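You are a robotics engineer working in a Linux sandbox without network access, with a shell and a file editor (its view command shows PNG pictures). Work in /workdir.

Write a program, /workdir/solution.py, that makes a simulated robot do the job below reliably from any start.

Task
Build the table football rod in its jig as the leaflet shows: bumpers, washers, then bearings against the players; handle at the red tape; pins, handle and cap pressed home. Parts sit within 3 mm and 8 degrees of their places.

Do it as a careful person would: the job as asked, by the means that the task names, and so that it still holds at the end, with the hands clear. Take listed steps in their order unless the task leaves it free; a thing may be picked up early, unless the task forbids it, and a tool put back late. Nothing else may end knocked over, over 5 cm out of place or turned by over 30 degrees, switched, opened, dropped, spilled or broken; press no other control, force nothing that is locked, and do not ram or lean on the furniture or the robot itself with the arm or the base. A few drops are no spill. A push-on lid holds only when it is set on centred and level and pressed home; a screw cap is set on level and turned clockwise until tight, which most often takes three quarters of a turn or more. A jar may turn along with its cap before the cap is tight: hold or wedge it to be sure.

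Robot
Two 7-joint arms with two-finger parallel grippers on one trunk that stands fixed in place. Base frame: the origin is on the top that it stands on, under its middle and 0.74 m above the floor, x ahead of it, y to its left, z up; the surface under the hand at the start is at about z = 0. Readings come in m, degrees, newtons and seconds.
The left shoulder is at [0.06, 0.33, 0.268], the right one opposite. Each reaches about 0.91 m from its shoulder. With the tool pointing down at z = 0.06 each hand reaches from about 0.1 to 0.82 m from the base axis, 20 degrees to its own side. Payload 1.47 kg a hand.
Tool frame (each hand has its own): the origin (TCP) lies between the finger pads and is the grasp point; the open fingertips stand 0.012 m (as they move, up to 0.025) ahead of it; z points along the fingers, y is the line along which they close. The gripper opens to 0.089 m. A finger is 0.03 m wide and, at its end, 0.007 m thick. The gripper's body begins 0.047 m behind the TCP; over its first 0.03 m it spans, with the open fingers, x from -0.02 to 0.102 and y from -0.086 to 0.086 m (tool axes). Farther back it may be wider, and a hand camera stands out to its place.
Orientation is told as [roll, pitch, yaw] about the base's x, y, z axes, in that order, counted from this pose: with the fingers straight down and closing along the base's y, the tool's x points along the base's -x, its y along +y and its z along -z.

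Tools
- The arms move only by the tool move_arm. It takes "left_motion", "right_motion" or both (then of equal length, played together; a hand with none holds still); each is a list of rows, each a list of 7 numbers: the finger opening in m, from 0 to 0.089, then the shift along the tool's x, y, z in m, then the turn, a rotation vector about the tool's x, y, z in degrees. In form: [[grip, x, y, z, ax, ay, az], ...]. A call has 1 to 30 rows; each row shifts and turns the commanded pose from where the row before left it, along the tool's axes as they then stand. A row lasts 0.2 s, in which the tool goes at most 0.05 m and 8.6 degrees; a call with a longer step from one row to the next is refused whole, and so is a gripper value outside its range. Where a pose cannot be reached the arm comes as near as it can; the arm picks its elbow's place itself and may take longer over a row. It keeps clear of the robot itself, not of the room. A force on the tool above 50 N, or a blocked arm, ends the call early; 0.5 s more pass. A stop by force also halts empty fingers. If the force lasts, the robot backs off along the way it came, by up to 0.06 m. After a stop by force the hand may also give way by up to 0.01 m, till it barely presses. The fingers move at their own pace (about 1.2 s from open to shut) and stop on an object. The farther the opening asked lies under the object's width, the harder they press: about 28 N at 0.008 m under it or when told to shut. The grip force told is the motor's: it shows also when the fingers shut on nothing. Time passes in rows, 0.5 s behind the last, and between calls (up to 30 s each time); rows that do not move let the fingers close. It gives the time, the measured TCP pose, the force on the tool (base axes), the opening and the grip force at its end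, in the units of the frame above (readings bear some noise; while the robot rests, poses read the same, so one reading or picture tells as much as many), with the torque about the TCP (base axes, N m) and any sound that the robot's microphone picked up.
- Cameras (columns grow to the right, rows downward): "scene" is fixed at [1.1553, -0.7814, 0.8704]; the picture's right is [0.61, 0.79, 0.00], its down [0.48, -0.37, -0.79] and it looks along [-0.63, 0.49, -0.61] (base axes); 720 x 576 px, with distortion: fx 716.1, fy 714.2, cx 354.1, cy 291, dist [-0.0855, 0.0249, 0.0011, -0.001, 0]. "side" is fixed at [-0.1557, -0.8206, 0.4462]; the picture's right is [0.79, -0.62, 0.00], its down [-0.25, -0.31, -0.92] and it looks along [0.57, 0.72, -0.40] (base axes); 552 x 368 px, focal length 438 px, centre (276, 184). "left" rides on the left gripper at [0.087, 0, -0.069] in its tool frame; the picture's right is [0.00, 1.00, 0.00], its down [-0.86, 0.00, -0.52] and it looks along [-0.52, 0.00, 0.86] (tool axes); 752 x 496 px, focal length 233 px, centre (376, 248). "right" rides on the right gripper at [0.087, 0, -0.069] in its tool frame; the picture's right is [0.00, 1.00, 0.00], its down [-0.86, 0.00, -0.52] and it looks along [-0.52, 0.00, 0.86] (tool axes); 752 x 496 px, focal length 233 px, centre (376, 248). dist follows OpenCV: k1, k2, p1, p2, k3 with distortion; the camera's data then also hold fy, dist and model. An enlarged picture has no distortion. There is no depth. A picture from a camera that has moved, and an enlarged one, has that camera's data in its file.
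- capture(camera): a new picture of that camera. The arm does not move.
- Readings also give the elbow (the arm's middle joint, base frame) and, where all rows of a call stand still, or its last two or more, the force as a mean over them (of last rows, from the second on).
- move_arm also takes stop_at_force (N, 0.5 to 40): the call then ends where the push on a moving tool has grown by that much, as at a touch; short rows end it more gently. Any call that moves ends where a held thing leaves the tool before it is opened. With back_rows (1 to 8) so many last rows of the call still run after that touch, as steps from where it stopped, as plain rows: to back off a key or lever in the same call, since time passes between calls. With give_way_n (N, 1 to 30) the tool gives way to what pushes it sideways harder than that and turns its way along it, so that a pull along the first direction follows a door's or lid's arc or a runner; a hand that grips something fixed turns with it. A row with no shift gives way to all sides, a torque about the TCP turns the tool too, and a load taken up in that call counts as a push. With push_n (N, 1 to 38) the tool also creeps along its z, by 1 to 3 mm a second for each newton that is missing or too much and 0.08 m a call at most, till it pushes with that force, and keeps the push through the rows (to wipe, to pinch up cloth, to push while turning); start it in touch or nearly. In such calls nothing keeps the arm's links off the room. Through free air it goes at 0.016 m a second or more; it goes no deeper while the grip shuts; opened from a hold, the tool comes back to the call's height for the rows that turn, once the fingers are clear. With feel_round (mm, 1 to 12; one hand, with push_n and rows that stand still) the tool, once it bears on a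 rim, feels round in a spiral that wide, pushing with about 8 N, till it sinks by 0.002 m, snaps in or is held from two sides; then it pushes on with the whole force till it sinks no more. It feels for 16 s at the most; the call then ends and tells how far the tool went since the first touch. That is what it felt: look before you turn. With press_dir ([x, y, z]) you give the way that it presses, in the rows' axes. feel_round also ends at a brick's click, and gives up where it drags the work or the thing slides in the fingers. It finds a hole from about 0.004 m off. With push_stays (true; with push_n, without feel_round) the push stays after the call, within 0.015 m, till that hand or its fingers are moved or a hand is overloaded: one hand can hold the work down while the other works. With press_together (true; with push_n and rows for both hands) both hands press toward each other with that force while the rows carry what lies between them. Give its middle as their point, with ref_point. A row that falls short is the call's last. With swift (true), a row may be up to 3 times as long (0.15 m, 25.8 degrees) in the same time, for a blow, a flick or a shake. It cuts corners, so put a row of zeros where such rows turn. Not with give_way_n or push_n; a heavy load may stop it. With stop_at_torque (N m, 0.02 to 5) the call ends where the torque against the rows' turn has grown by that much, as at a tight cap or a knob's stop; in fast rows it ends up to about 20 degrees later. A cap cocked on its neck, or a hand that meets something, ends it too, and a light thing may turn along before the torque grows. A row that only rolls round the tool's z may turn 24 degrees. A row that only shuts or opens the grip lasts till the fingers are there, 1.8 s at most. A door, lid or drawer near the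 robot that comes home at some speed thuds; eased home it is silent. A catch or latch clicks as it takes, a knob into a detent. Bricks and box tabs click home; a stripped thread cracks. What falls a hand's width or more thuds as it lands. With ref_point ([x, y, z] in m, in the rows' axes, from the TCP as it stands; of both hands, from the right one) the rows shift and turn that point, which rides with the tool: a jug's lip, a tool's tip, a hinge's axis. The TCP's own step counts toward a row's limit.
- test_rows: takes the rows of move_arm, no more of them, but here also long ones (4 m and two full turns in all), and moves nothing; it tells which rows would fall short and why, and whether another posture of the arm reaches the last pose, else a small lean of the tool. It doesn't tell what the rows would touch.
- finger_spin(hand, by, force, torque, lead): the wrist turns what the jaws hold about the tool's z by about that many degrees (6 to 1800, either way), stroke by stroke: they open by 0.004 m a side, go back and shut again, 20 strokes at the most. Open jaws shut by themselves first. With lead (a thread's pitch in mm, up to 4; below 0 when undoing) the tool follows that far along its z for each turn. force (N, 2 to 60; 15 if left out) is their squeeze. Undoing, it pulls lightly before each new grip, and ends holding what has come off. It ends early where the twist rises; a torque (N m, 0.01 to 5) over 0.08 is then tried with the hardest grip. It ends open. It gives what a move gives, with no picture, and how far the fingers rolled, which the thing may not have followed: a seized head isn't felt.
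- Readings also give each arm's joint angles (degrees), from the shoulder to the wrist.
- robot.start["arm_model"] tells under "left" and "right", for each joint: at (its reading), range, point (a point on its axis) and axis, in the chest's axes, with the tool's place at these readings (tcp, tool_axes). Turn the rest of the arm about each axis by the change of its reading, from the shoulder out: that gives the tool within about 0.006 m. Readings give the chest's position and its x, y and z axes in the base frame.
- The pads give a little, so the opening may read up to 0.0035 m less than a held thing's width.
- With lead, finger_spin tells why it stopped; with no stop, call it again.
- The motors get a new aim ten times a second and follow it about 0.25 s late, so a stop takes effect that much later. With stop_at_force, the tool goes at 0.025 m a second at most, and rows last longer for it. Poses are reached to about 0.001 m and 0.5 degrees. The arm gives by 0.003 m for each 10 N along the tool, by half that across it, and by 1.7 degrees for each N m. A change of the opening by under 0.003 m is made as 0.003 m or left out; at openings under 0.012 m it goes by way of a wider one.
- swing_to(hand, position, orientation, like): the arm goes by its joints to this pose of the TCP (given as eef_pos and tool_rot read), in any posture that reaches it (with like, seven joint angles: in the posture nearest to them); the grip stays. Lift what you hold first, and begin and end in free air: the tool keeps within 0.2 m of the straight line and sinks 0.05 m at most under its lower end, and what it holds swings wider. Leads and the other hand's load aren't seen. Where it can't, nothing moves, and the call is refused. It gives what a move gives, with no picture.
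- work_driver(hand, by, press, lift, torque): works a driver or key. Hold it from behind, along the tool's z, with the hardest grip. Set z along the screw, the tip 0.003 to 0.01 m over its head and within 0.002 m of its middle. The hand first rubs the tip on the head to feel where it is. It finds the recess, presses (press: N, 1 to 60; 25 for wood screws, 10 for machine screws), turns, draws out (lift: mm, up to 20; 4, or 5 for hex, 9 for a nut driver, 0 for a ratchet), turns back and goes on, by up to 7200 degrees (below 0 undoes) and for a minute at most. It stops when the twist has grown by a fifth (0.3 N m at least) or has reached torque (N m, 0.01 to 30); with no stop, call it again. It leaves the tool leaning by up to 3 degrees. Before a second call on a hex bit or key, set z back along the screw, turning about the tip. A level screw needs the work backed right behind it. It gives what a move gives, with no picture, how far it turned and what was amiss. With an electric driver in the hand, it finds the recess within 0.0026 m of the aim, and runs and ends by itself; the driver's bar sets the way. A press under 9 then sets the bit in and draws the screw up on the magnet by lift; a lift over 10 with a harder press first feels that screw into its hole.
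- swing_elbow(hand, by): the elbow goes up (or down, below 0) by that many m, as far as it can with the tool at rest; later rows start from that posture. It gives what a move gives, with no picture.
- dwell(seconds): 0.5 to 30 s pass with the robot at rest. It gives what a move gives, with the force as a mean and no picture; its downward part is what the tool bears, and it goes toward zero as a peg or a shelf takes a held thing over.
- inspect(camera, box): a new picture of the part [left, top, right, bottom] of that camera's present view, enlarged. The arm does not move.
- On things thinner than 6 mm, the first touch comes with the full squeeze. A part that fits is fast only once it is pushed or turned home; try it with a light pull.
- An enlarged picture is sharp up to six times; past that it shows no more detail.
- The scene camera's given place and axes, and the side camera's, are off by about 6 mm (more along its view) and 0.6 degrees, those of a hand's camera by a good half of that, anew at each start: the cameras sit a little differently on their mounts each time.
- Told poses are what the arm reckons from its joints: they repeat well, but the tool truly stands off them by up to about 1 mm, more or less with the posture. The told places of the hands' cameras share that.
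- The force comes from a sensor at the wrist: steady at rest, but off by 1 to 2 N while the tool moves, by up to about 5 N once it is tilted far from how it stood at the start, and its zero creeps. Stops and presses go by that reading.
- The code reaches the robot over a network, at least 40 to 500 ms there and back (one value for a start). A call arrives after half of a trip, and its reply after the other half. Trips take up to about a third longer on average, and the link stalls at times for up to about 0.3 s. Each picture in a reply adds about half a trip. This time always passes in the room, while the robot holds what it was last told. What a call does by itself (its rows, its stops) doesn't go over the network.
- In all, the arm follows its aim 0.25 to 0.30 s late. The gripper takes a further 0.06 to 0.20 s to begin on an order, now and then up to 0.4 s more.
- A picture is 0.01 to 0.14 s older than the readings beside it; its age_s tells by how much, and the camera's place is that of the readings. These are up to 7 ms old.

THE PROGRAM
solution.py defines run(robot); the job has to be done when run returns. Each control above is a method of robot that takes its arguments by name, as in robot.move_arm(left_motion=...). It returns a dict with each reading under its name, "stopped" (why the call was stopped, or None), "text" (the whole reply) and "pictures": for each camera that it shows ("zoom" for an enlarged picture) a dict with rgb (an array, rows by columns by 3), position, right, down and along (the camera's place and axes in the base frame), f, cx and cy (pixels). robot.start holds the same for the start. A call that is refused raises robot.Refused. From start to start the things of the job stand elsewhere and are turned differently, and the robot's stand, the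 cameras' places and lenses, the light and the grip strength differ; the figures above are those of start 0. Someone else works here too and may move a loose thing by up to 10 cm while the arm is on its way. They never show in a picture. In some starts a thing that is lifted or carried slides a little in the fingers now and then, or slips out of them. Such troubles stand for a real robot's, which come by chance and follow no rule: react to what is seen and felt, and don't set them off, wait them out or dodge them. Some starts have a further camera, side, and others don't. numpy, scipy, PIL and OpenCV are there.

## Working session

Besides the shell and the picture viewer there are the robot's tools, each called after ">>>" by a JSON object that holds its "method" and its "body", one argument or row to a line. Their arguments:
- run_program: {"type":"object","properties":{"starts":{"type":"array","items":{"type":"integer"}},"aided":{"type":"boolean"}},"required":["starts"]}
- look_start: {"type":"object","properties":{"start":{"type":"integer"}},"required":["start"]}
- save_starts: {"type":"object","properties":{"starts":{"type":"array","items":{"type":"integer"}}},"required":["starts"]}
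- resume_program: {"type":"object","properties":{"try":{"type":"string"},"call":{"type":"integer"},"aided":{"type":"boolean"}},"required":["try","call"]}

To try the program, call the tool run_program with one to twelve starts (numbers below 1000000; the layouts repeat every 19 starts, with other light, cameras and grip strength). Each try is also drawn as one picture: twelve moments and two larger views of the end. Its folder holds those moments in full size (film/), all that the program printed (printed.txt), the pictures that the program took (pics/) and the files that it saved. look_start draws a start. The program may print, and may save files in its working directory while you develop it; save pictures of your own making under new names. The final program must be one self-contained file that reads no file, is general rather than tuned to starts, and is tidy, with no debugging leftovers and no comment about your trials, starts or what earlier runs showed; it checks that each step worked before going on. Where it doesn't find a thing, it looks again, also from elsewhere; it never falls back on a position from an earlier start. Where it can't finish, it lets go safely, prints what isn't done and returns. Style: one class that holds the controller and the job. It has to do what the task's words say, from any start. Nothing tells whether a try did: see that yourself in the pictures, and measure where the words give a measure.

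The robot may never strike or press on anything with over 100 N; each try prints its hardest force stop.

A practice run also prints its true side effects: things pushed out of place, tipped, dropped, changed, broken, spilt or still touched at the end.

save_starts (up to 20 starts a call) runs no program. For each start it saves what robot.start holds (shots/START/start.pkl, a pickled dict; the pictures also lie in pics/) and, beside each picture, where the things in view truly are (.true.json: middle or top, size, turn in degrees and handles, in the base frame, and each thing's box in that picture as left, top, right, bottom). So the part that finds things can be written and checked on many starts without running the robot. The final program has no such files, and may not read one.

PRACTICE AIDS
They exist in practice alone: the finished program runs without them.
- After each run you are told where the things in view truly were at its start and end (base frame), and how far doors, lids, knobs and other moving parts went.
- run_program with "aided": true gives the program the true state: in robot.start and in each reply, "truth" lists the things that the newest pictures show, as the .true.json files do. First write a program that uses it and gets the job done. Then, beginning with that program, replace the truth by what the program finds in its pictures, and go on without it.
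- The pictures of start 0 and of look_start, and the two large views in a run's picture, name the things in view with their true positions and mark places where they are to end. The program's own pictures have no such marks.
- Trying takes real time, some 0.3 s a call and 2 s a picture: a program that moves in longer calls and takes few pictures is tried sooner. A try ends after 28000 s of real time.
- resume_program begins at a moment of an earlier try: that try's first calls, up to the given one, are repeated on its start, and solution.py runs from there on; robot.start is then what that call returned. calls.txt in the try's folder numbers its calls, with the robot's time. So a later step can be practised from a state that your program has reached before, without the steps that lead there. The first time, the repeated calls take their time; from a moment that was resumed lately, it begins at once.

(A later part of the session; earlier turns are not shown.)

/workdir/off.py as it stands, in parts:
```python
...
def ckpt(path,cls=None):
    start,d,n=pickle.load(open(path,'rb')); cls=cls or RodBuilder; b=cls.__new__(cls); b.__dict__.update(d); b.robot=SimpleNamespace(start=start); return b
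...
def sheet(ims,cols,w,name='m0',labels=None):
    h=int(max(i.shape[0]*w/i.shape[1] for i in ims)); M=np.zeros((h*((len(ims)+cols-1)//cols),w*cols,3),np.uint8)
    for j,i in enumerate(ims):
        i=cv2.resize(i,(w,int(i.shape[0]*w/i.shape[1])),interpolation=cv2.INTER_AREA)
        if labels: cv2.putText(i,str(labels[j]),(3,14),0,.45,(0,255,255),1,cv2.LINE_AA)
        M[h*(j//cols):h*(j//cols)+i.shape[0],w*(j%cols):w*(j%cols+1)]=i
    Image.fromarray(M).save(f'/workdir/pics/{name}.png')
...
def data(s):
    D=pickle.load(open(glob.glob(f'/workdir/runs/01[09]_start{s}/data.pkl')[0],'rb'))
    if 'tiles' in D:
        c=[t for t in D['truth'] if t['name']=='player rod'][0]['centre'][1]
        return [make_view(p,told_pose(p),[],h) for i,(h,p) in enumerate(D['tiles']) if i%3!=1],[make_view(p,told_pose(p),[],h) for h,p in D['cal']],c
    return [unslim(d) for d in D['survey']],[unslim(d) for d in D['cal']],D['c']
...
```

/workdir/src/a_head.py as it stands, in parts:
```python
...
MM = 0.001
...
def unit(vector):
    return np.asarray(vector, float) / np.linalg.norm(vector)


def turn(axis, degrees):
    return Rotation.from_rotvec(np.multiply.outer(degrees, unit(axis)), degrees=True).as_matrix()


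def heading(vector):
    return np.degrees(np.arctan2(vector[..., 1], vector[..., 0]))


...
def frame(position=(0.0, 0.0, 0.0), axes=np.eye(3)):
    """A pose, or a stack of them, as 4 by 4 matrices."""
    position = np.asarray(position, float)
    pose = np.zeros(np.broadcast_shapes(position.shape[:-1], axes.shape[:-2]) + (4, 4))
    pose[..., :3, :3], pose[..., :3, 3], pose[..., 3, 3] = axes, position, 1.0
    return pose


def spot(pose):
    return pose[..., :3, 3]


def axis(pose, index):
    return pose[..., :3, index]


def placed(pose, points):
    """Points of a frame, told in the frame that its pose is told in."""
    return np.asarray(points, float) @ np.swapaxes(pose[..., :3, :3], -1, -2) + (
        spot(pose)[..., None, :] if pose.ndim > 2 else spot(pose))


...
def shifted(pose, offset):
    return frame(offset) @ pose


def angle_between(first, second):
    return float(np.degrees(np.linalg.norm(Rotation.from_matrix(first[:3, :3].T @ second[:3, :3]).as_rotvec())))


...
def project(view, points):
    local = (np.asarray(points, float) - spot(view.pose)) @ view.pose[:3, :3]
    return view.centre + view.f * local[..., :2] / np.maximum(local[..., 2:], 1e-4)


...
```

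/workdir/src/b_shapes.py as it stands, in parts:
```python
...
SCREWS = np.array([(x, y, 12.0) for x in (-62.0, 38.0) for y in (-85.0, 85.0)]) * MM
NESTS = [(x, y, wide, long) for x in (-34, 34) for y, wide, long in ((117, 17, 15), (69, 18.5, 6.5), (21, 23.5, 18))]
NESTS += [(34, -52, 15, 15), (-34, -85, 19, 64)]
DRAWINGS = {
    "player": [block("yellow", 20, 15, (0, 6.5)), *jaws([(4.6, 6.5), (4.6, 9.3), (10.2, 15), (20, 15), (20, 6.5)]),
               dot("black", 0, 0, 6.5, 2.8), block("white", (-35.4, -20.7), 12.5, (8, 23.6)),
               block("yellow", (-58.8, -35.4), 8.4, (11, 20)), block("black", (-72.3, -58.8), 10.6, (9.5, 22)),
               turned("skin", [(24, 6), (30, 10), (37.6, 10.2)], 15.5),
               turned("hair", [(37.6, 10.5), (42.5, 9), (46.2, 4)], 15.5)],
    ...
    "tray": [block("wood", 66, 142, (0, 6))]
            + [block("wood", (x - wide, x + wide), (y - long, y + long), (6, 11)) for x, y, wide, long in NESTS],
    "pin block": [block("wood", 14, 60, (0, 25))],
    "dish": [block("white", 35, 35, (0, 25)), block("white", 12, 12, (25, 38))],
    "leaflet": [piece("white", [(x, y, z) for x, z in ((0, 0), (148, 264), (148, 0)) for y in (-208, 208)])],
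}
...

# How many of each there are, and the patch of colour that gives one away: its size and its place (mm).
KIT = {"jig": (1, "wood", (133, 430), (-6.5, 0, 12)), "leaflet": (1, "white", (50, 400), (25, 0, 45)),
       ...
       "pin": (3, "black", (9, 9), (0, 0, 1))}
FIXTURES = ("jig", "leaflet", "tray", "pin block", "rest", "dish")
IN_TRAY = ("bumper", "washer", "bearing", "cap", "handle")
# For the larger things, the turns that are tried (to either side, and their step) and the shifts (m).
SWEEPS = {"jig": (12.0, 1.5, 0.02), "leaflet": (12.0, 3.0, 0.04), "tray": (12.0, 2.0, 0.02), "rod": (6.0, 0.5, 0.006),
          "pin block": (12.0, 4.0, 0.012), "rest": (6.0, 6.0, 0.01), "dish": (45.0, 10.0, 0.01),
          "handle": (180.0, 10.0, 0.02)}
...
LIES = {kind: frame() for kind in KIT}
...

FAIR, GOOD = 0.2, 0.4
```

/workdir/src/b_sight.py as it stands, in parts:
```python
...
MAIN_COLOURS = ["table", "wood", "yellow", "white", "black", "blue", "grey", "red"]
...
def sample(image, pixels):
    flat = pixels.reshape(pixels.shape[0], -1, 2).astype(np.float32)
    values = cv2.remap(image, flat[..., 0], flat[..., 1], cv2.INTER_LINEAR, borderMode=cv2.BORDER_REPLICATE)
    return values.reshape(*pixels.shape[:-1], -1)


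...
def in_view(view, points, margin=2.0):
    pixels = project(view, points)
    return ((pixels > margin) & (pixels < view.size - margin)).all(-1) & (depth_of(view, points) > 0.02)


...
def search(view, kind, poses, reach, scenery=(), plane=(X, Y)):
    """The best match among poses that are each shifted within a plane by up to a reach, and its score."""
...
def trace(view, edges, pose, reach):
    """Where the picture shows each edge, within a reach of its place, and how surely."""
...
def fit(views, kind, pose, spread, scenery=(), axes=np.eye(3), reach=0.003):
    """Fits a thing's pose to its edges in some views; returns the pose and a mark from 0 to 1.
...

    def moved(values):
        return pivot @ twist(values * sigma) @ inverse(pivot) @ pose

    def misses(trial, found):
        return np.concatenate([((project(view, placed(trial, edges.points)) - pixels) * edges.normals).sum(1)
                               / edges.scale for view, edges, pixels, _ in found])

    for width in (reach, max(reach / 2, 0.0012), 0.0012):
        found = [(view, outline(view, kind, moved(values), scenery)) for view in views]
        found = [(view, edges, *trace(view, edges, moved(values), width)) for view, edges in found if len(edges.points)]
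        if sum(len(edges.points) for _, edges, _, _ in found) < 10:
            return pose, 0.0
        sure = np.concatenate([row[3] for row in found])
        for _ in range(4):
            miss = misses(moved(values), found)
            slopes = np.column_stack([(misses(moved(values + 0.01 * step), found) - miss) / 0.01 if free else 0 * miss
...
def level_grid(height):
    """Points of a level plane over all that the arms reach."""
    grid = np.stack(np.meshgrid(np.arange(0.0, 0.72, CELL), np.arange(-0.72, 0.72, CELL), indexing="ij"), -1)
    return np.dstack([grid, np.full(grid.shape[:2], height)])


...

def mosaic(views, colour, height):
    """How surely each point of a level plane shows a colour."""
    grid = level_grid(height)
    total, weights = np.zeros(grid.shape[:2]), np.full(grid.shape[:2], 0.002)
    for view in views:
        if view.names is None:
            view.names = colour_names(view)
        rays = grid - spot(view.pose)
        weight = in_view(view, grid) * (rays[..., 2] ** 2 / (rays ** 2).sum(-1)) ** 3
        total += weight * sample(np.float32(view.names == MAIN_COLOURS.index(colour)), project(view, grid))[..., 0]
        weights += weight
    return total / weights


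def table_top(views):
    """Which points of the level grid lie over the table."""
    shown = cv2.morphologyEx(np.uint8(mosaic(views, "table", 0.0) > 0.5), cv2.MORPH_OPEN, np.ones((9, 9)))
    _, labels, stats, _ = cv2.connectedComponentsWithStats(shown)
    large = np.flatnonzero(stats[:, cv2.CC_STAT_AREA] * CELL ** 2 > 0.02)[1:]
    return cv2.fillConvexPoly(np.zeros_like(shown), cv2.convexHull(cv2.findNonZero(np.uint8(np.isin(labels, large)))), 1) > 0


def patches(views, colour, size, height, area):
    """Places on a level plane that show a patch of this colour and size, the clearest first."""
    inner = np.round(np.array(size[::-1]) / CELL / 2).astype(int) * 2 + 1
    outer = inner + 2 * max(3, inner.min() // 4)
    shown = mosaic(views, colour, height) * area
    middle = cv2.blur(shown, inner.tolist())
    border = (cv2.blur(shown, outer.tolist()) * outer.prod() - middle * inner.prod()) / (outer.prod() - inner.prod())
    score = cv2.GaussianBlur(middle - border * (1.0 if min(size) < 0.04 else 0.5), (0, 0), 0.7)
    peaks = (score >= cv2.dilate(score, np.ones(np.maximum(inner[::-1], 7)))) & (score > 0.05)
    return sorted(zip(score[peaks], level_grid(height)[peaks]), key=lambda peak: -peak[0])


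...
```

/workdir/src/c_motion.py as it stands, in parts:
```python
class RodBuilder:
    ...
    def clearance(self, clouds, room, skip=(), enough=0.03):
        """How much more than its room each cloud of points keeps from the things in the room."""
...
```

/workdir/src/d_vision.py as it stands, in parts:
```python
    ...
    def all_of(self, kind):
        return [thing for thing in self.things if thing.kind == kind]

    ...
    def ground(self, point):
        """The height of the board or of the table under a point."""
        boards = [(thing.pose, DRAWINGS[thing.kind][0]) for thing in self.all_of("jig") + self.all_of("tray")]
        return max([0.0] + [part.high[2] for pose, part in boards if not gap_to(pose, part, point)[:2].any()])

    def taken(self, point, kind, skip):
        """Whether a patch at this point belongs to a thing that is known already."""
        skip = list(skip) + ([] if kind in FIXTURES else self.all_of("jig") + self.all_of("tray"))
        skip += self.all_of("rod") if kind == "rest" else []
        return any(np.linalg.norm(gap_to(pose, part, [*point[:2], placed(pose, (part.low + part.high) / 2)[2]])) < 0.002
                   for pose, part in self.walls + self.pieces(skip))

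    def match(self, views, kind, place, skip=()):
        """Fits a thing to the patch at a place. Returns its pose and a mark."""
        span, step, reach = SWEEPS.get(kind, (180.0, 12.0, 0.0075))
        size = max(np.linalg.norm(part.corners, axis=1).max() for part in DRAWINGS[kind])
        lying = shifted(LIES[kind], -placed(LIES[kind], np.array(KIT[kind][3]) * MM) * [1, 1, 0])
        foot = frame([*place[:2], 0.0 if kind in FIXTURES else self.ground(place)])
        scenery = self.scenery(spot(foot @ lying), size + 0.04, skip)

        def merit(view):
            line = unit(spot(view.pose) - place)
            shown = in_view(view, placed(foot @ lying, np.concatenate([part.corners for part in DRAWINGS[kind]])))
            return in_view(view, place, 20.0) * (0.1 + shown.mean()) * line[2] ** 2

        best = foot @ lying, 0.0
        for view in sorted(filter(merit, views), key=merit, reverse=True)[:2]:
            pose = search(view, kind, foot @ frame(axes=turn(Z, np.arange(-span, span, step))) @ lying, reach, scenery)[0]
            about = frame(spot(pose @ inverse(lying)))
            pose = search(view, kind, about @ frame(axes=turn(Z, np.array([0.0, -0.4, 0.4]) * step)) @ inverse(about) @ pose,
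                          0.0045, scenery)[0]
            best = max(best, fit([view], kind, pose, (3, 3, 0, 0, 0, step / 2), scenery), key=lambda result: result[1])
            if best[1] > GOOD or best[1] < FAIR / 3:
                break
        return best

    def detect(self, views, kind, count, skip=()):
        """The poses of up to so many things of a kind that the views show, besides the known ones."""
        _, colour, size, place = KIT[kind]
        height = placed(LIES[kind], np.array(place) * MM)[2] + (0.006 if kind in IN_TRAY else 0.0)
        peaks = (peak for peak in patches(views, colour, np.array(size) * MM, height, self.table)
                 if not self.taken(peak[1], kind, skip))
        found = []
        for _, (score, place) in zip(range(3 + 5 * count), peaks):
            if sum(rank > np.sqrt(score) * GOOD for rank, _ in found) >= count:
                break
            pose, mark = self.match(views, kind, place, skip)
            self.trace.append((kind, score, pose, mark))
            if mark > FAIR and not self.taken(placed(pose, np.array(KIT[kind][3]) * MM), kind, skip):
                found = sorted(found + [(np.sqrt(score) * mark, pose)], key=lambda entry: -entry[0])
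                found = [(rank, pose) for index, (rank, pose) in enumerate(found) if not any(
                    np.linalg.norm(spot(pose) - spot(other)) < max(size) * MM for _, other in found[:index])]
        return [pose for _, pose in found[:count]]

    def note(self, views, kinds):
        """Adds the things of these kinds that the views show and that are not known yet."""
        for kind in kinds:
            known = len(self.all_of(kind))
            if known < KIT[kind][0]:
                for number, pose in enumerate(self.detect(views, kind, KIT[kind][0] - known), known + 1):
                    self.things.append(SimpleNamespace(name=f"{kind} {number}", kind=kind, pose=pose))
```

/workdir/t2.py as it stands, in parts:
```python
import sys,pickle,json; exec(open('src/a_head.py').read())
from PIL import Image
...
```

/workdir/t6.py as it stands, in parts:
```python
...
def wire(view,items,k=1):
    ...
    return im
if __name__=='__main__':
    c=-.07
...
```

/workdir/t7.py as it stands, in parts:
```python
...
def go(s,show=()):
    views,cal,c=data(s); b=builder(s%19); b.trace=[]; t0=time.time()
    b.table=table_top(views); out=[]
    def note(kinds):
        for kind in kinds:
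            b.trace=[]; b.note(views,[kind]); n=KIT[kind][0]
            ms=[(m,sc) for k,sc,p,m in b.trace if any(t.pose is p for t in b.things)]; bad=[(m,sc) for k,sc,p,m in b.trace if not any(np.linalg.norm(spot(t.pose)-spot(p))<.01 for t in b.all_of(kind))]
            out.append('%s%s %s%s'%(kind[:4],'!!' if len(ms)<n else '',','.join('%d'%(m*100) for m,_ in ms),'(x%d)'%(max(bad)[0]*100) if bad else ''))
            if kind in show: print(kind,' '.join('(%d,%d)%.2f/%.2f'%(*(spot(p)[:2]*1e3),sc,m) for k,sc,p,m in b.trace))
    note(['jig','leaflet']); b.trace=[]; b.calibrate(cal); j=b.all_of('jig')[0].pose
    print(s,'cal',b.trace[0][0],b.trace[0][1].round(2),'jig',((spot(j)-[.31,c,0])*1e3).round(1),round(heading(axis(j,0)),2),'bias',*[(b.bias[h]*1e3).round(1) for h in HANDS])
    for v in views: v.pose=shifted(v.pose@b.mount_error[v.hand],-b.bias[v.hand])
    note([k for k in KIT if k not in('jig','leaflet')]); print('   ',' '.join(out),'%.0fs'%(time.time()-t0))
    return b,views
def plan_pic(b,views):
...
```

View /workdir/pics/m0.png

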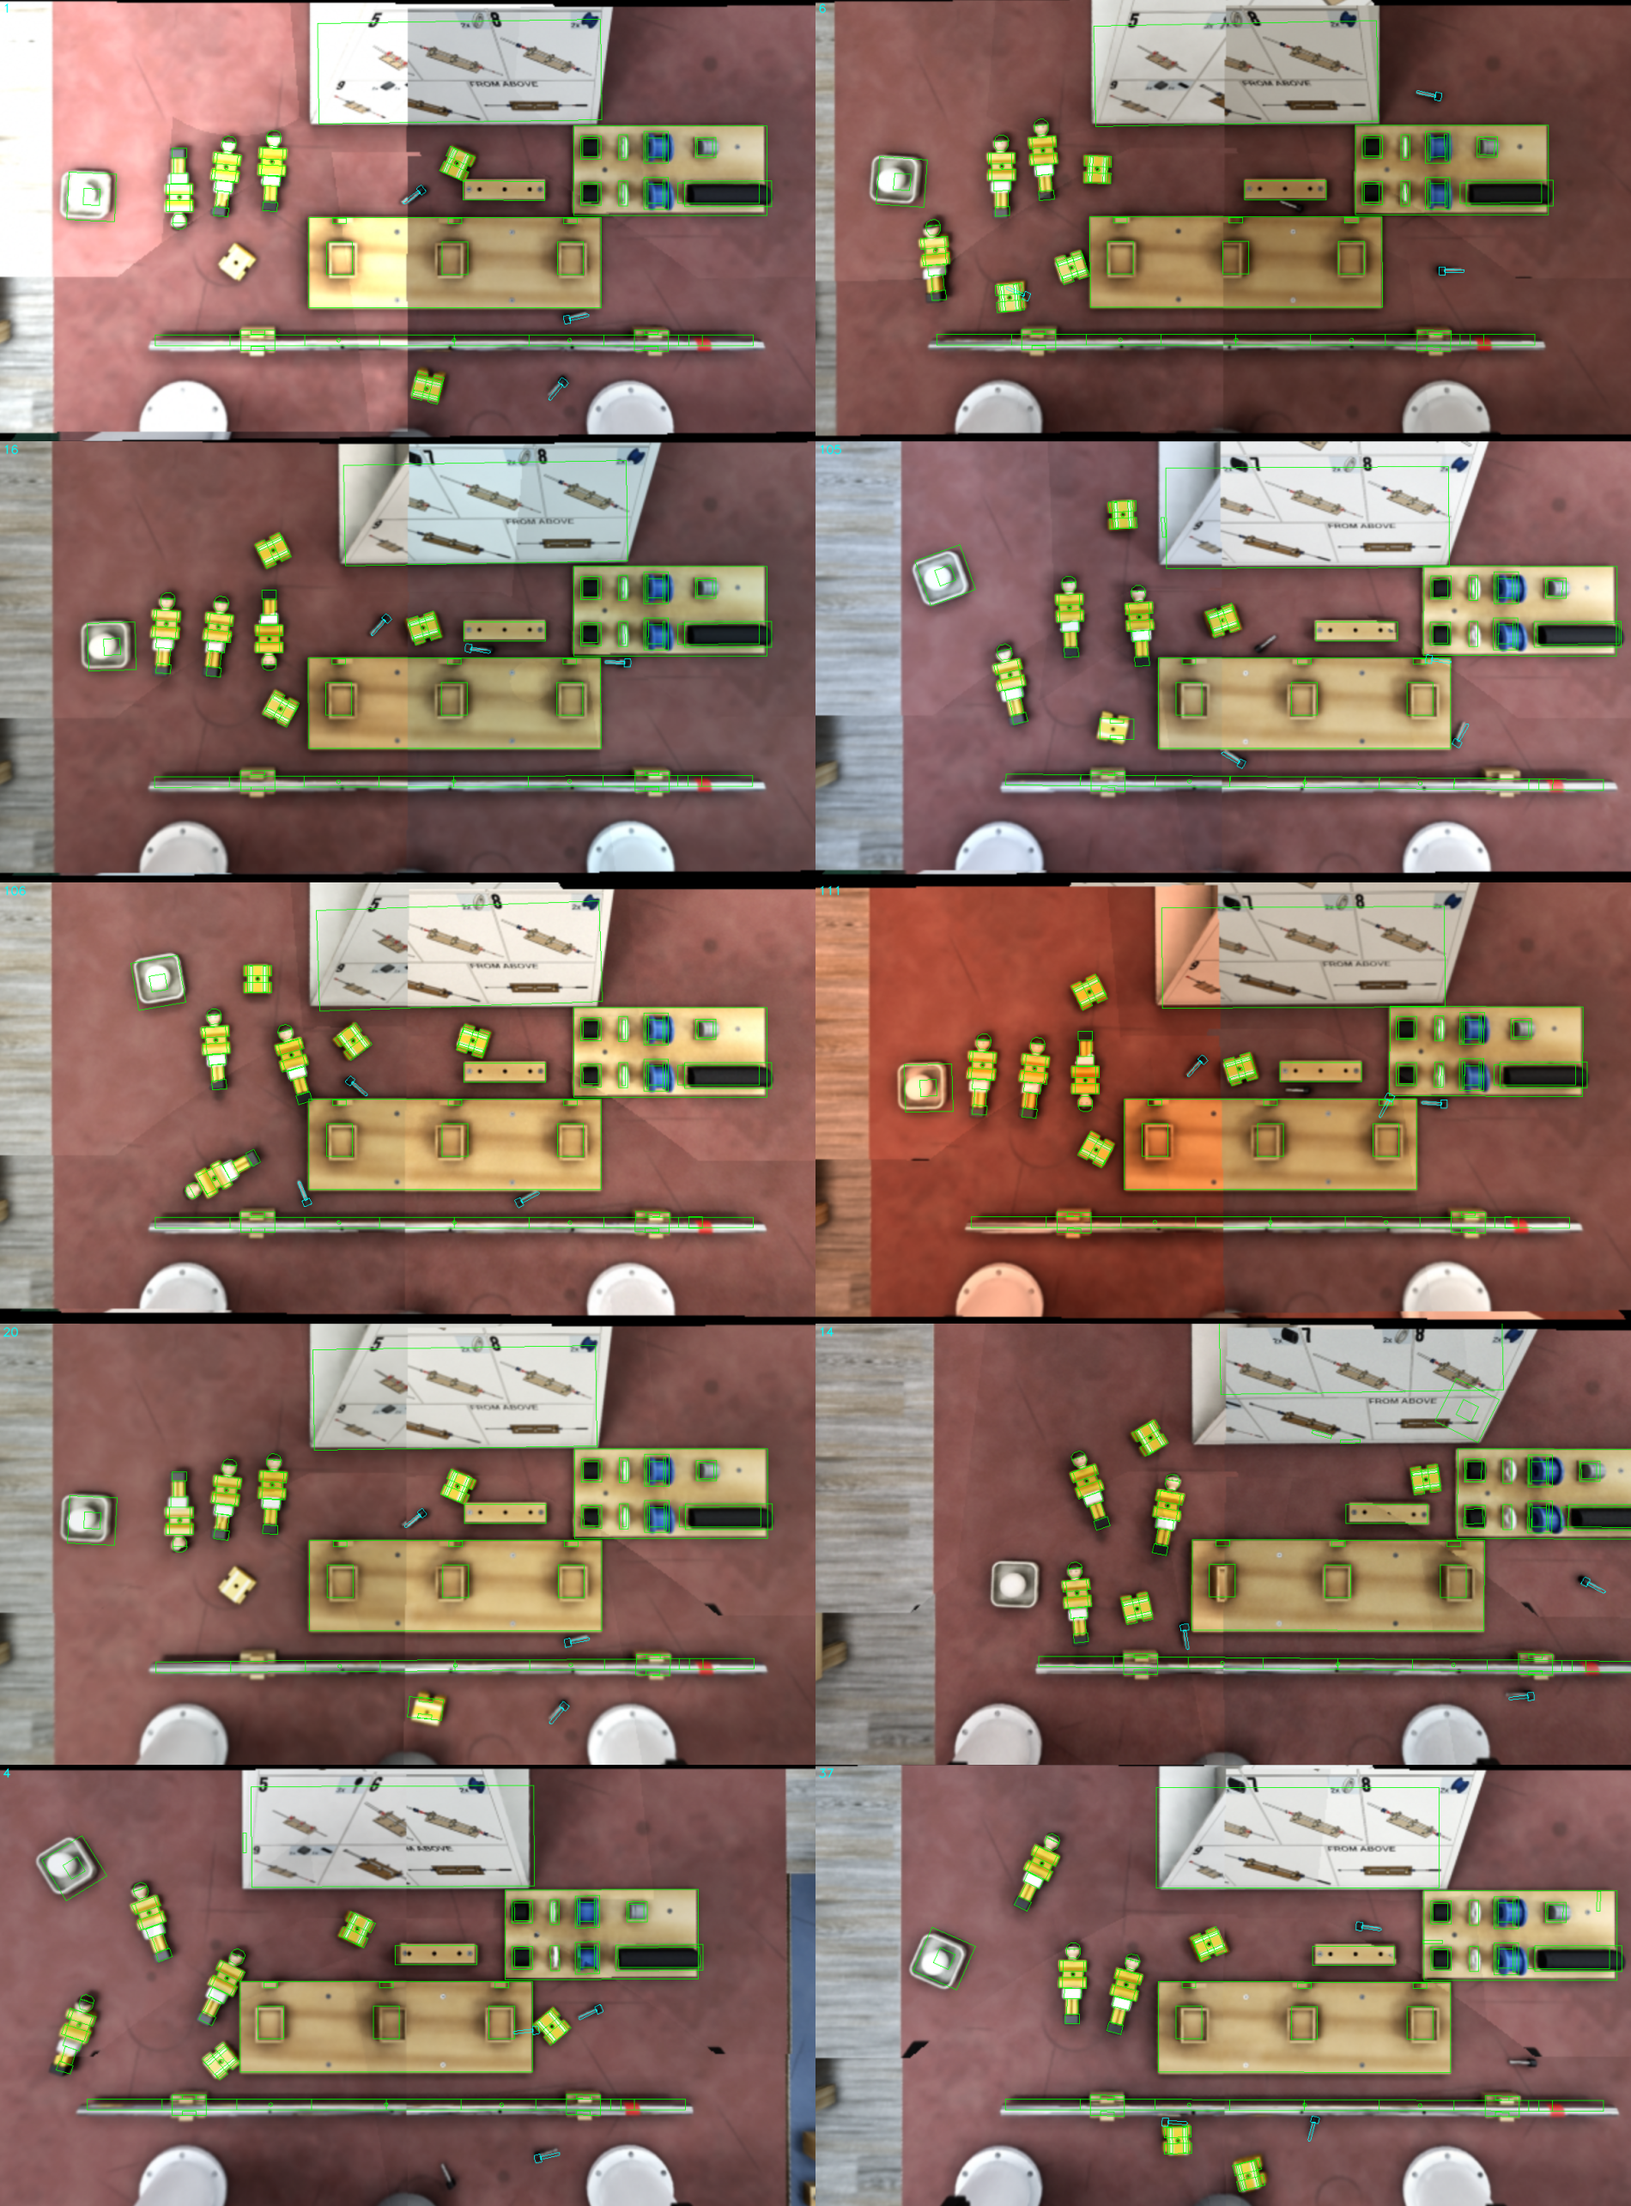

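```bash
cd /workdir && python3 - <<'E'
s=open('src/d_vision.py').read()
a=s.index('    def match('); b=s.index('    def note(')
s=s[:a]+'''    def match(self, views, kind, place, skip=()):
        """Fits a thing to the patch at a place. Returns its pose and a mark."""
        span, step, reach = SWEEPS.get(kind, (180.0, 12.0, 0.0075))
        corners = np.concatenate([part.corners for part in DRAWINGS[kind]])
        lying = shifted(LIES[kind], -placed(LIES[kind], np.array(KIT[kind].patch) * MM) * [1, 1, 0])
        foot = frame([*place[:2], 0.0 if kind in FIXTURES else self.ground(place)])
        scenery = self.scenery(spot(foot @ lying), np.linalg.norm(corners, axis=1).max() + 0.05, skip)

        def merit(view):
            steepness = unit(spot(view.pose) - place)[2]
            return in_view(view, place, 15.0) * (0.1 + in_view(view, placed(foot @ lying, corners)).mean()) * steepness

        stands = {}
        for view in sorted(filter(merit, views), key=merit, reverse=True):
            stands.setdefault(tuple(spot(view.pose).round(2)), view)
        views = list(stands.values())[:3]
        views = [view for view in views if merit(view) > 0.6 * merit(views[0])]
        best = foot @ lying, 0.0
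        for view in views[:2]:
            pose = search(view, kind, turned_about(foot @ lying, place, np.arange(-span, span, step)), reach, scenery)[0]
            about = placed(pose, np.array(KIT[kind].patch) * MM)
            turns = turned_about(pose, about, np.array([0.0, -0.4, 0.4]) * step)
            pose = search(view, kind, turns, max(0.0045, reach / 5), scenery)[0]
            result = fit([view] if kind == "jig" else views, kind, pose, (3, 3, 0, 0, 0, step / 2), scenery)
            best = max(best, result, key=lambda result: result[1])
            if not FAIR / 3 < best[1] < KIT[kind].sure:
                break
        return best

    def detect(self, views, kind, count, skip=()):
        """The poses of up to so many things of a kind that the views show, besides the known ones."""
        entry = KIT[kind]
        height = placed(LIES[kind], np.array(entry.patch) * MM)[2] + (0.006 if kind in IN_TRAY else 0.0)
        peaks = (place for place in patches(views, entry.colours, np.array(entry.size) * MM, height, self.table)
                 if not self.taken(place, kind, skip))
        found = []
        for _, place in zip(range(4 + 6 * count), peaks):
            pose, mark = self.match(views, kind, place, skip)
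            self.trace.append((kind, 0, pose, mark))
            if mark > entry.sure / 2 and not self.taken(placed(pose, np.array(entry.patch) * MM), kind, skip):
                found = sorted(found + [(mark, pose)], key=lambda result: -result[0])
                found = [(mark, pose) for index, (mark, pose) in enumerate(found) if not any(
                    np.linalg.norm(spot(pose) - spot(other)) < max(entry.size) * MM for _, other in found[:index])]
            if sum(mark > entry.sure for mark, _ in found) >= count:
                break
        return [pose for _, pose in found[:count]]

'''+s[b:]
s=s.replace('KIT[kind][0]','KIT[kind].count')
open('src/d_vision.py','w').write(s)
s=open('src/b_shapes.py').read()
a=s.index('# How many of each'); b=s.index('FIXTURES =')
s=s[:a]+'''# How many of each there are, the mark of a sure match, and the patch that gives one away: its colours,
# its size and its place on the thing (mm).
KIT = {kind: SimpleNamespace(count=count, sure=sure, colours=colours.split(), size=size, patch=patch)
       for kind, count, sure, colours, size, patch in (
           ("jig", 1, 0.4, "wood", (133, 430), (-6.5, 0, 12)),
           ("leaflet", 1, 0.5, "white", (30, 400), (15, 0, 20)),
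           ("tray", 1, 0.4, "wood", (132, 284), (0, 0, 6)),
           ("rod", 1, 0.4, "red", (14, 18), (-355, 0, 0)),
           ("player", 3, 0.36, "yellow wood", (34, 34), (0, 0, 10)),
           ("chest", 3, 0.36, "yellow wood white", (38, 38), (0, 0, 10)),
           ("pin block", 1, 0.4, "wood", (28, 120), (0, 0, 25)),
           ("rest", 2, 0.45, "wood", (30, 50), (0, 0, 14)),
           ("dish", 1, 0.25, "white grey", (66, 66), (0, 0, 20)),
           ("bearing", 2, 0.45, "blue", (28, 28), (0, 0, 0)),
           ("handle", 1, 0.5, "black", (110, 110), (0, 0, 0)),
           ("bumper", 2, 0.6, "black", (22, 22), (0, 0, 0)),
           ("washer", 2, 0.55, "white", (14, 14), (0, 0, 0)),
           ("cap", 1, 0.42, "grey", (18, 18), (0, 0, 0)),
           ("pin", 3, 0.58, "black", (9, 9), (0, 0, 0)))}
'''+s[b:]
s=s.replace('"leaflet": (12.0, 3.0, 0.04)','"leaflet": (9.0, 3.0, 0.08)').replace('FAIR, GOOD = 0.2, 0.4','FAIR = 0.2')
open('src/b_shapes.py','w').write(s)
s=open('src/a_head.py').read()
s=s.replace('''def angle_between(''','''def turned_about(pose, point, degrees, direction=Z):
    return frame(point, turn(direction, degrees)) @ shifted(pose, -np.asarray(point))


def angle_between(''')
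open('src/a_head.py','w').write(s)
s=open('src/b_sight.py').read()
s=s.replace('def mosaic(views, colour, height):\n    """How surely each point of a level plane shows a colour."""','def mosaic(views, colours, height):\n    """How surely each point of a level plane shows one of some colours."""')
s=s.replace('''sum(-1)) ** 3
        total += weight * sample(np.float32(view.names == MAIN_COLOURS.index(colour)), project(view, grid))[..., 0]''','''sum(-1)) ** 2
        total += weight * sample(np.float32(np.isin(MAIN_COLOURS, colours))[view.names], project(view, grid))[..., 0]''')
s=s.replace('mosaic(views, "table", 0.0)','mosaic(views, ["table"], 0.0)').replace('def patches(views, colour,','def patches(views, colours,').replace('mosaic(views, colour, height) * area','mosaic(views, colours, height) * area').replace('of this colour and size','of these colours and this size')
s=s.replace('return sorted(zip(score[peaks], level_grid(height)[peaks]), key=lambda peak: -peak[0])','return level_grid(height)[peaks][np.argsort(-score[peaks])]')
open('src/b_sight.py','w').write(s)
s=open('t7.py').read()
s=s.replace('KIT[kind][0]','KIT[kind].count').replace("note(['jig','leaflet'])","note(['jig'])").replace("not in('jig','leaflet')","!='jig'").replace("    print(s,'cal'","    if 0: print(s,'cal'").replace("print('   ',","print(s,")
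s=s.replace("    note([k for","    note([k for").replace("    return b,views","    L=b.all_of('leaflet')[0].pose; print('     leaflet',((spot(L)-[.518,c+.012,0])*1e3).round(),round(heading(axis(L,0)),1),'pins',[(spot(t.pose)[:2]*1e3).round().astype(int).tolist() for t in b.all_of('pin')])\n    return b,views")
open('t7.py','w').write(s)
E
python3 t7.py 1,6,16,105,106 > /tmp/a.txt & python3 t7.py 111,20,14,4,37 > /tmp/b.txt; wait; cat /tmp/a.txt /tmp/b.txt
```

```text
1 jig 62 leaf 54(x0) tray 52 rod 54 play 61,45,53(x11) ches 51,46,38 pin  39(x23) rest 70,49 dish 26 bear 61,59 hand 70 bump 82,72 wash!! (x17) cap 57 pin 73,80,73(x35) 22s
     leaflet [-14. -15.   0.] 0.9 pins [[126, -230], [410, -20], [219, -235]]
6 jig 53 leaf 51(x0) tray 50 rod 57 play 49,47,58(x13) ches 55,40,39 pin  40 rest 56,51 dish 28 bear 61,60 hand 68 bump 65,74 wash 58,57(x22) cap 24(x22) pin 69,74,54(x45) 22s
     leaflet [-12.  -9.   0.] 0.4 pins [[547, -317], [291, -323], [383, -113]]
16 jig 67 leaf 52 tray 56 rod 58 play 53,51,57(x13) ches 48,54,42 pin  44 rest 60,51 dish 29 bear 61,59 hand 64 bump 72,78 wash 74,72(x36) cap 57 pin 71,75,58(x35) 18s
     leaflet [ -8. -56.   0.] 1.2 pins [[363, -324], [428, 30], [366, -286]]
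105 jig 47 leaf 61(x0) tray 51 rod 54 play 54,51,52(x11) ches 40,47,52 pin  48 rest 55,51 dish 30 bear 60,55 hand 60 bump 82,74 wash 55,37(x19) cap 49 pin 61,54,67(x52) 21s
     leaflet [-12.  -8.   0.] 0.1 pins [[383, -52], [245, -345], [216, -28]]
106 jig 48 leaf 52(x0) tray 54 rod 56 play 47,52,53(x14) ches 44,45,53 pin  44 rest 57,46 dish 33 bear 59,59 hand 62 bump 70,75 wash 65,79(x34) cap 56(x7) pin 70,68,68(x0) 18s
     leaflet [-13. -15.   0.] 0.9 pins [[397, 84], [218, -165], [217, 147]]
111 jig 72 leaf 61(x0) tray 53 rod 51 play 54,57,52(x14) ches 47,54,46 pin  49 rest 63,52 dish 33 bear 58,57 hand 57 bump 71,69 wash 61,71(x19) cap 35(x28) pin 71,74,62(x40) 20s
     leaflet [ -8. -57.   0.] 0.9 pins [[363, -325], [428, 29], [383, -124]]
20 jig 63 leaf 54(x0) tray 55 rod 57 play 49,58,43(x14) ches 45,41,39 pin  47 rest 57,48 dish 27 bear 59,58 hand 59 bump 72,72 wash 67,72(x35) cap 55(x0) pin 74,69,78 17s
     leaflet [-13. -16.   0.] 0.9 pins [[126, -232], [219, -237], [411, -21]]
14 jig 49 leaf 80 tray 51 rod 60 play 61,64,64(x13) ches 53,48,59 pin  43 rest 63,59 dish 38 bear 64,59 hand 74 bump 84,62 wash 47,37(x20) cap 50(x0) pin 78,71,74(x31) 18s
     leaflet [-4. -8.  0.] 0.3 pins [[310, -534], [140, -454], [242, 56]]
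4 jig 55 leaf!! (x23) tray 55 rod 58 play 48,58,44(x15) ches 50,49,39 pin  44 rest 57,55 dish 31(x16) bear 61,61 hand 70 bump 70,74 wash 40,39(x38) cap 56(x18) pin 76,78,74(x45) 27sTraceback (most recent call last):
  File "/workdir/t7.py", line 30, in <module>
    b,views=go(s,sys.argv[2:]); ims.append(plan_pic(b,views)); pickle.dump((b.robot.start,{k:v for k,v in b.__dict__.items() if k not in('robot','trace')},0),open(f'/tmp/found{s}.pkl','wb'))
            ~~^^^^^^^^^^^^^^^^
  File "/workdir/t7.py", line 15, in go
    L=b.all_of('leaflet')[0].pose; print('     leaflet',((spot(L)-[.518,c+.012,0])*1e3).round(),round(heading(axis(L,0)),1),'pins',[(spot(t.pose)[:2]*1e3).round().astype(int).tolist() for t in b.all_of('pin')])
      ~~~~~~~~~~~~~~~~~~~^^^
IndexError: list index out of range
```

```bash
cd /workdir && cat > t8.py <<'E'
exec(open('/workdir/t6.py').read().replace('__main__','x'))
sets=[];ims=[]
for s in (20,14,16,6):
    views,cal,c=data(s); b=ckpt(f'/tmp/found{s}.pkl')
    for v in views: v.pose=shifted(v.pose@b.mount_error[v.hand],-b.bias[v.hand])
    sets+=[(v,frame([.518,c+.012,0])) for v in views[:4]]
ims=[wire(v,[('leaflet',p)]) for v,p in [sets[i] for i in (1,2,5,6,9,14)]]
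sheet(ims,3,640)
E
python3 t8.py
```

```text
(no output)
```

View /workdir/pics/m0.png

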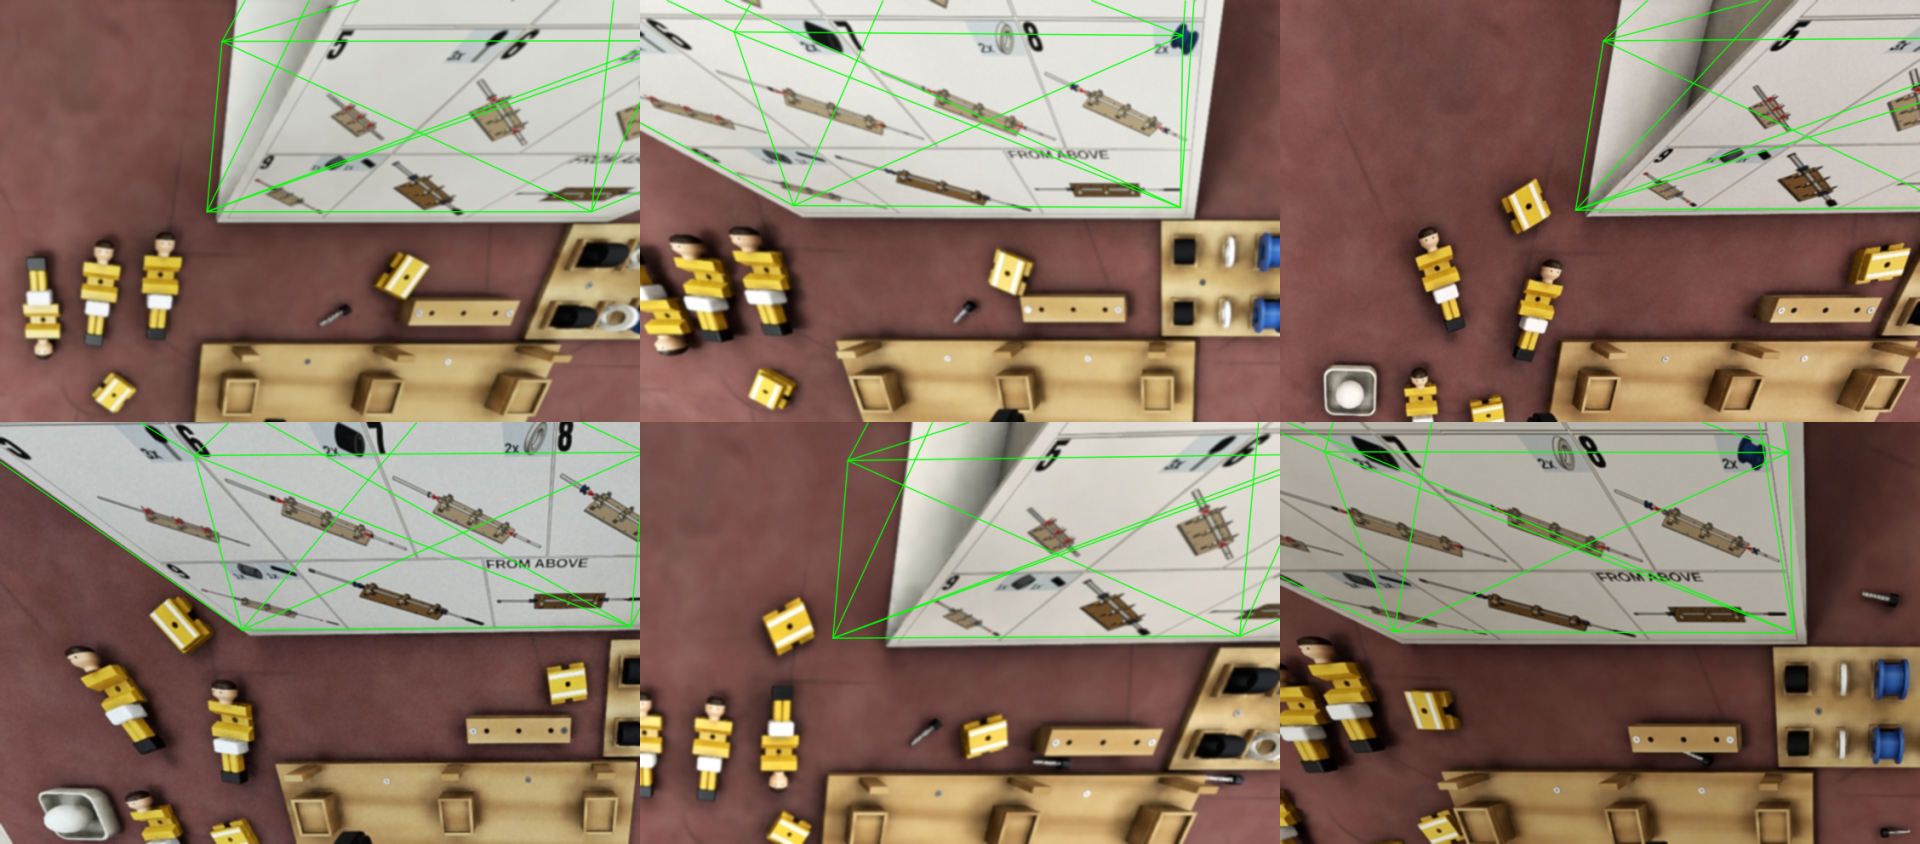

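```bash
cd /workdir && python3 - <<'E'
s=open('src/b_shapes.py').read()
a=s.index('NESTS = ['); b=s.index('DRAWINGS = {')
s=s[:a]+'''NESTS = [(kind, x, y, wide, long) for x in (-34, 34)
         for kind, y, wide, long in (("bumper", 117, 17, 15), ("washer", 69, 18.5, 6.5), ("bearing", 21, 23.5, 18))]
NESTS += [("cap", 34, -52, 15, 15), ("handle", -34, -85, 19, 64)]
'''+s[b:]
s=s.replace('for x, y, wide, long in NESTS]','for _, x, y, wide, long in NESTS]').replace('(-208, 208)','(-210, 210)')
open('src/b_shapes.py','w').write(s)
s=open('src/d_vision.py').read()
s=s.replace('''        peaks = (place for place in patches(views, entry.colours, np.array(entry.size) * MM, height, self.table)
                 if not self.taken(place, kind, skip))
''','''        places = [placed(tray.pose, [x * MM, y * MM, height]) for tray in self.all_of("tray")
                  for nest, x, y, _, _ in NESTS if nest == kind]
        places += list(patches(views, entry.colours, np.array(entry.size) * MM, height, self.table))
        peaks = (place for place in places if not self.taken(place, kind, skip))
''')
open('src/d_vision.py','w').write(s)
E
python3 t7.py 4 leaflet pin > /tmp/a.txt 2>&1 & python3 t7.py 16,37,105 pin > /tmp/b.txt; wait; cat /tmp/a.txt /tmp/b.txt | cut -c1-600
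```

```text
leaflet (645,42)0.00/0.00 (515,11)0.00/0.23 (31,-417)0.00/0.00 (31,-415)0.00/0.00 (31,-413)0.00/0.00 (31,-411)0.00/0.00 (31,-409)0.00/0.00 (31,-403)0.00/0.00 (31,-405)0.00/0.00 (31,-407)0.00/0.00
pin (329,-282)0.00/0.77 (218,633)0.00/0.28 (195,291)0.00/0.31 (109,-192)0.00/0.78 (249,631)0.00/0.14 (20,272)0.00/0.00 (249,631)0.00/0.14 (49,-24)0.00/0.28 (246,494)0.00/0.36 (314,-186)0.00/0.29 (26,414)0.00/0.00 (24,-51)0.00/0.00 (264,249)0.00/0.33 (452,359)0.00/0.35 (553,151)0.00/0.22 (435,357)0.00/0.46 (69,-64)0.00/0.75
4 jig 55 leaf!! (x22) tray 55 rod 58 play 48,58,44(x15) ches 50,49,39 pin  44 rest 57,55 dish 31(x16) bear 61,61 hand 70 bump 70,74 wash 62,57 cap 56 pin 76,78,74(x45) 26s
Traceback (most recent call last):
  File "/workdir/t7.py", line 30, in <module>
    b,views=go(s,sys.argv[2:]); ims.append(plan_pic(b,views)); pickle.dump((b.robot.start,{k:v for k,v in b.__dict__.items() if k not in('robot','trace')},0),open(f'/tmp/found{s}.pkl','wb'))
            ~~^^^^^^^^^^^^^^^^
  File "/workdir/t7.py", line 15, in go
    L=b.all_of('leaflet')[0].pose; print('     leaflet',((spot(L)-[.518,c+.012,0])*1e3).round(),round(heading(axis(L,0)),1),'pins',[(spot(t.pose)[:2]*1e3).round().astype(int).tolist() for t in b.all_of('pin')])
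      ~~~~~~~~~~~~~~~~~~~^^^
IndexError: list index out of range
pin (56,-21)0.00/0.00 (428,30)0.00/0.72 (362,-323)0.00/0.76 (384,-92)0.00/0.33 (371,-245)0.00/0.32 (672,-197)0.00/0.00 (52,258)0.00/0.00 (372,192)0.00/0.36 (664,-199)0.00/0.00 (365,-286)0.00/0.58
16 jig 67 leaf 62 tray 56 rod 58 play 53,51,57(x13) ches 48,54,42 pin  44 rest 60,51 dish 29 bear 59,61 hand 64 bump 72,78 wash 66,72 cap 57 pin 71,75,58(x35) 18s
     leaflet [ -8. -58.   0.] 1.1 pins [[363, -324], [428, 30], [366, -286]]
pin (450,-200)0.00/0.72 (166,-135)0.00/0.73 (168,57)0.00/0.23 (248,-457)0.00/0.79
37 jig 48 leaf 75(x0) tray 55 rod 59 play 53,58,60(x12) ches 55,58,58 pin  48 rest 62,49 dish 28 bear 62,65 hand 73 bump 74,83 wash 66,72 cap 47 pin 71,73,78(x22) 18s
     leaflet [-12. -13.   0.] -0.0 pins [[249, -458], [166, -135], [451, -201]]
pin (196,-385)0.00/0.38 (54,-21)0.00/0.00 (244,-344)0.00/0.61 (215,-27)0.00/0.55 (368,-303)0.00/0.45 (54,260)0.00/0.00 (382,-51)0.00/0.67 (332,93)0.00/0.09 (557,133)0.00/0.23 (382,-51)0.00/0.67 (578,168)0.00/0.25 (662,-211)0.00/0.00 (408,135)0.00/0.29 (368,-129)0.00/0.12 (390,130)0.00/0.33 (362,95)0.00/0.12 (501,-297)0.00/0.37 (284,155)0.00/0.30 (396,-587)0.00/0.00 (368,-304)0.00/0.52 (306,93)0.00/0.10 (291,94)0.00/0.09
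105 jig 47 leaf 70(x0) tray 50 rod 54 play 54,51,52(x11) ches 40,47,51 pin  48 rest 55,51 dish 30 bear 55,60 hand 66 bump 74,82 wash 60,69 cap 49 pin 61,54,67(x51) 20s
     leaflet [-12. -13.   0.] 0.3 pins [[383, -52], [245, -345], [216, -28]]
```

```bash
cd /workdir && python3 - <<'E'
s=open('src/b_sight.py').read()
s=s.replace('for width in (reach, max(reach / 2, 0.0012), 0.0012):','for width in np.geomspace(reach, 0.0012, 3 if reach < 0.005 else 5):')
open('src/b_sight.py','w').write(s)
s=open('src/d_vision.py').read()
s=s.replace('''            result = fit([view] if kind == "jig" else views, kind, pose, (3, 3, 0, 0, 0, step / 2), scenery)
''','''            spread = (reach / 2 / MM, reach / 2 / MM, 0, 0, 0, step / 2)
            result = fit([view] if kind == "jig" else views, kind, pose, spread, scenery, reach=max(0.003, reach / 4))
''')
s=s.replace('''            if mark > entry.sure / 2 and not self.taken(placed(pose, np.array(entry.patch) * MM), kind, skip):
''','''            if mark > entry.sure / 2 and (kind in FIXTURES or self.has_room(kind, pose, skip)):
''')
s=s.replace('''    def match(self''','''    def has_room(self, kind, pose, skip):
        """Whether a part could lie so without being inside another thing."""
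        skip = list(skip) + (self.all_of("tray") if kind in IN_TRAY else [])
        corners = np.concatenate([part.corners for part in DRAWINGS[kind]])
        return self.clearance(placed(pose, corners)[None], 0.0, skip)[0] > -0.0025

    def match(self''')
open('src/d_vision.py','w').write(s)
E
python3 t7.py 1,6,16,105,106 > /tmp/a.txt 2>&1 & python3 t7.py 111,20,14,4,37 > /tmp/b.txt; wait; cat /tmp/a.txt /tmp/b.txt | sed -e 's/jig.*leaf /leaf /; s/tray.*ches/ches/; s/rest.*wash/wash/'
```

```text
1 leaf 68(x0) ches 51,38,46 pin  40 wash 67,73 cap 57 pin 72,80,71 19s
     leaflet [-12. -12.   0.] 0.4 pins [[126, -230], [410, -20], [219, -235]]
6 leaf 55(x0) ches 56,41,39 pin  41 wash 75,81 cap 57 pin 69,74,54(x54) 21s
     leaflet [-12. -12.   0.] 0.2 pins [[547, -317], [291, -323], [383, -113]]
16 leaf 61 ches 47,54,42 pin  44 wash 66,72 cap 57 pin 71,75,57(x52) 19s
     leaflet [ -8. -58.   0.] 1.1 pins [[363, -324], [428, 30], [383, -123]]
105 leaf 69(x0) ches 40,46,51 pin  48 wash 60,69 cap 48 pin 60,54,66(x61) 18s
     leaflet [-12. -13.   0.] 0.3 pins [[383, -52], [245, -345], [216, -28]]
106 leaf 64(x0) ches 44,45,53 pin  44 wash 72,79 cap 55 pin 70,67,68(x0) 12s
     leaflet [-12. -13.   0.] 0.3 pins [[397, 84], [217, 147], [218, -164]]
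111 leaf 69(x0) ches 47,55,46 pin  52 wash 68,72 cap 56 pin 71,74,62(x40) 19s
     leaflet [ -8. -58.   0.] 0.9 pins [[363, -325], [428, 29], [383, -124]]
20 leaf 67(x0) ches 45,39,41 pin  48 wash 67,72 cap 55 pin 74,70,78 17s
     leaflet [-12. -13.   0.] 0.4 pins [[126, -232], [219, -236], [411, -21]]
14 leaf 78 ches 53,48,58 pin  44 wash 65,72 cap 50 pin 78,70,74(x37) 17s
     leaflet [ -5. -11.   0.] 0.3 pins [[309, -534], [139, -453], [242, 56]]
4 leaf 50(x0) ches 50,48,39 pin  43 wash 61,55 cap 56 pin 76,77,73(x38) 23s
     leaflet [-11. -10.   0.] 0.1 pins [[110, -192], [329, -282], [69, -64]]
37 leaf 74(x0) ches 56,58,56 pin  48 wash 66,72 cap 48 pin 71,72,79(x27) 13s
     leaflet [-12. -13.   0.] 0.0 pins [[249, -458], [166, -135], [451, -201]]
```

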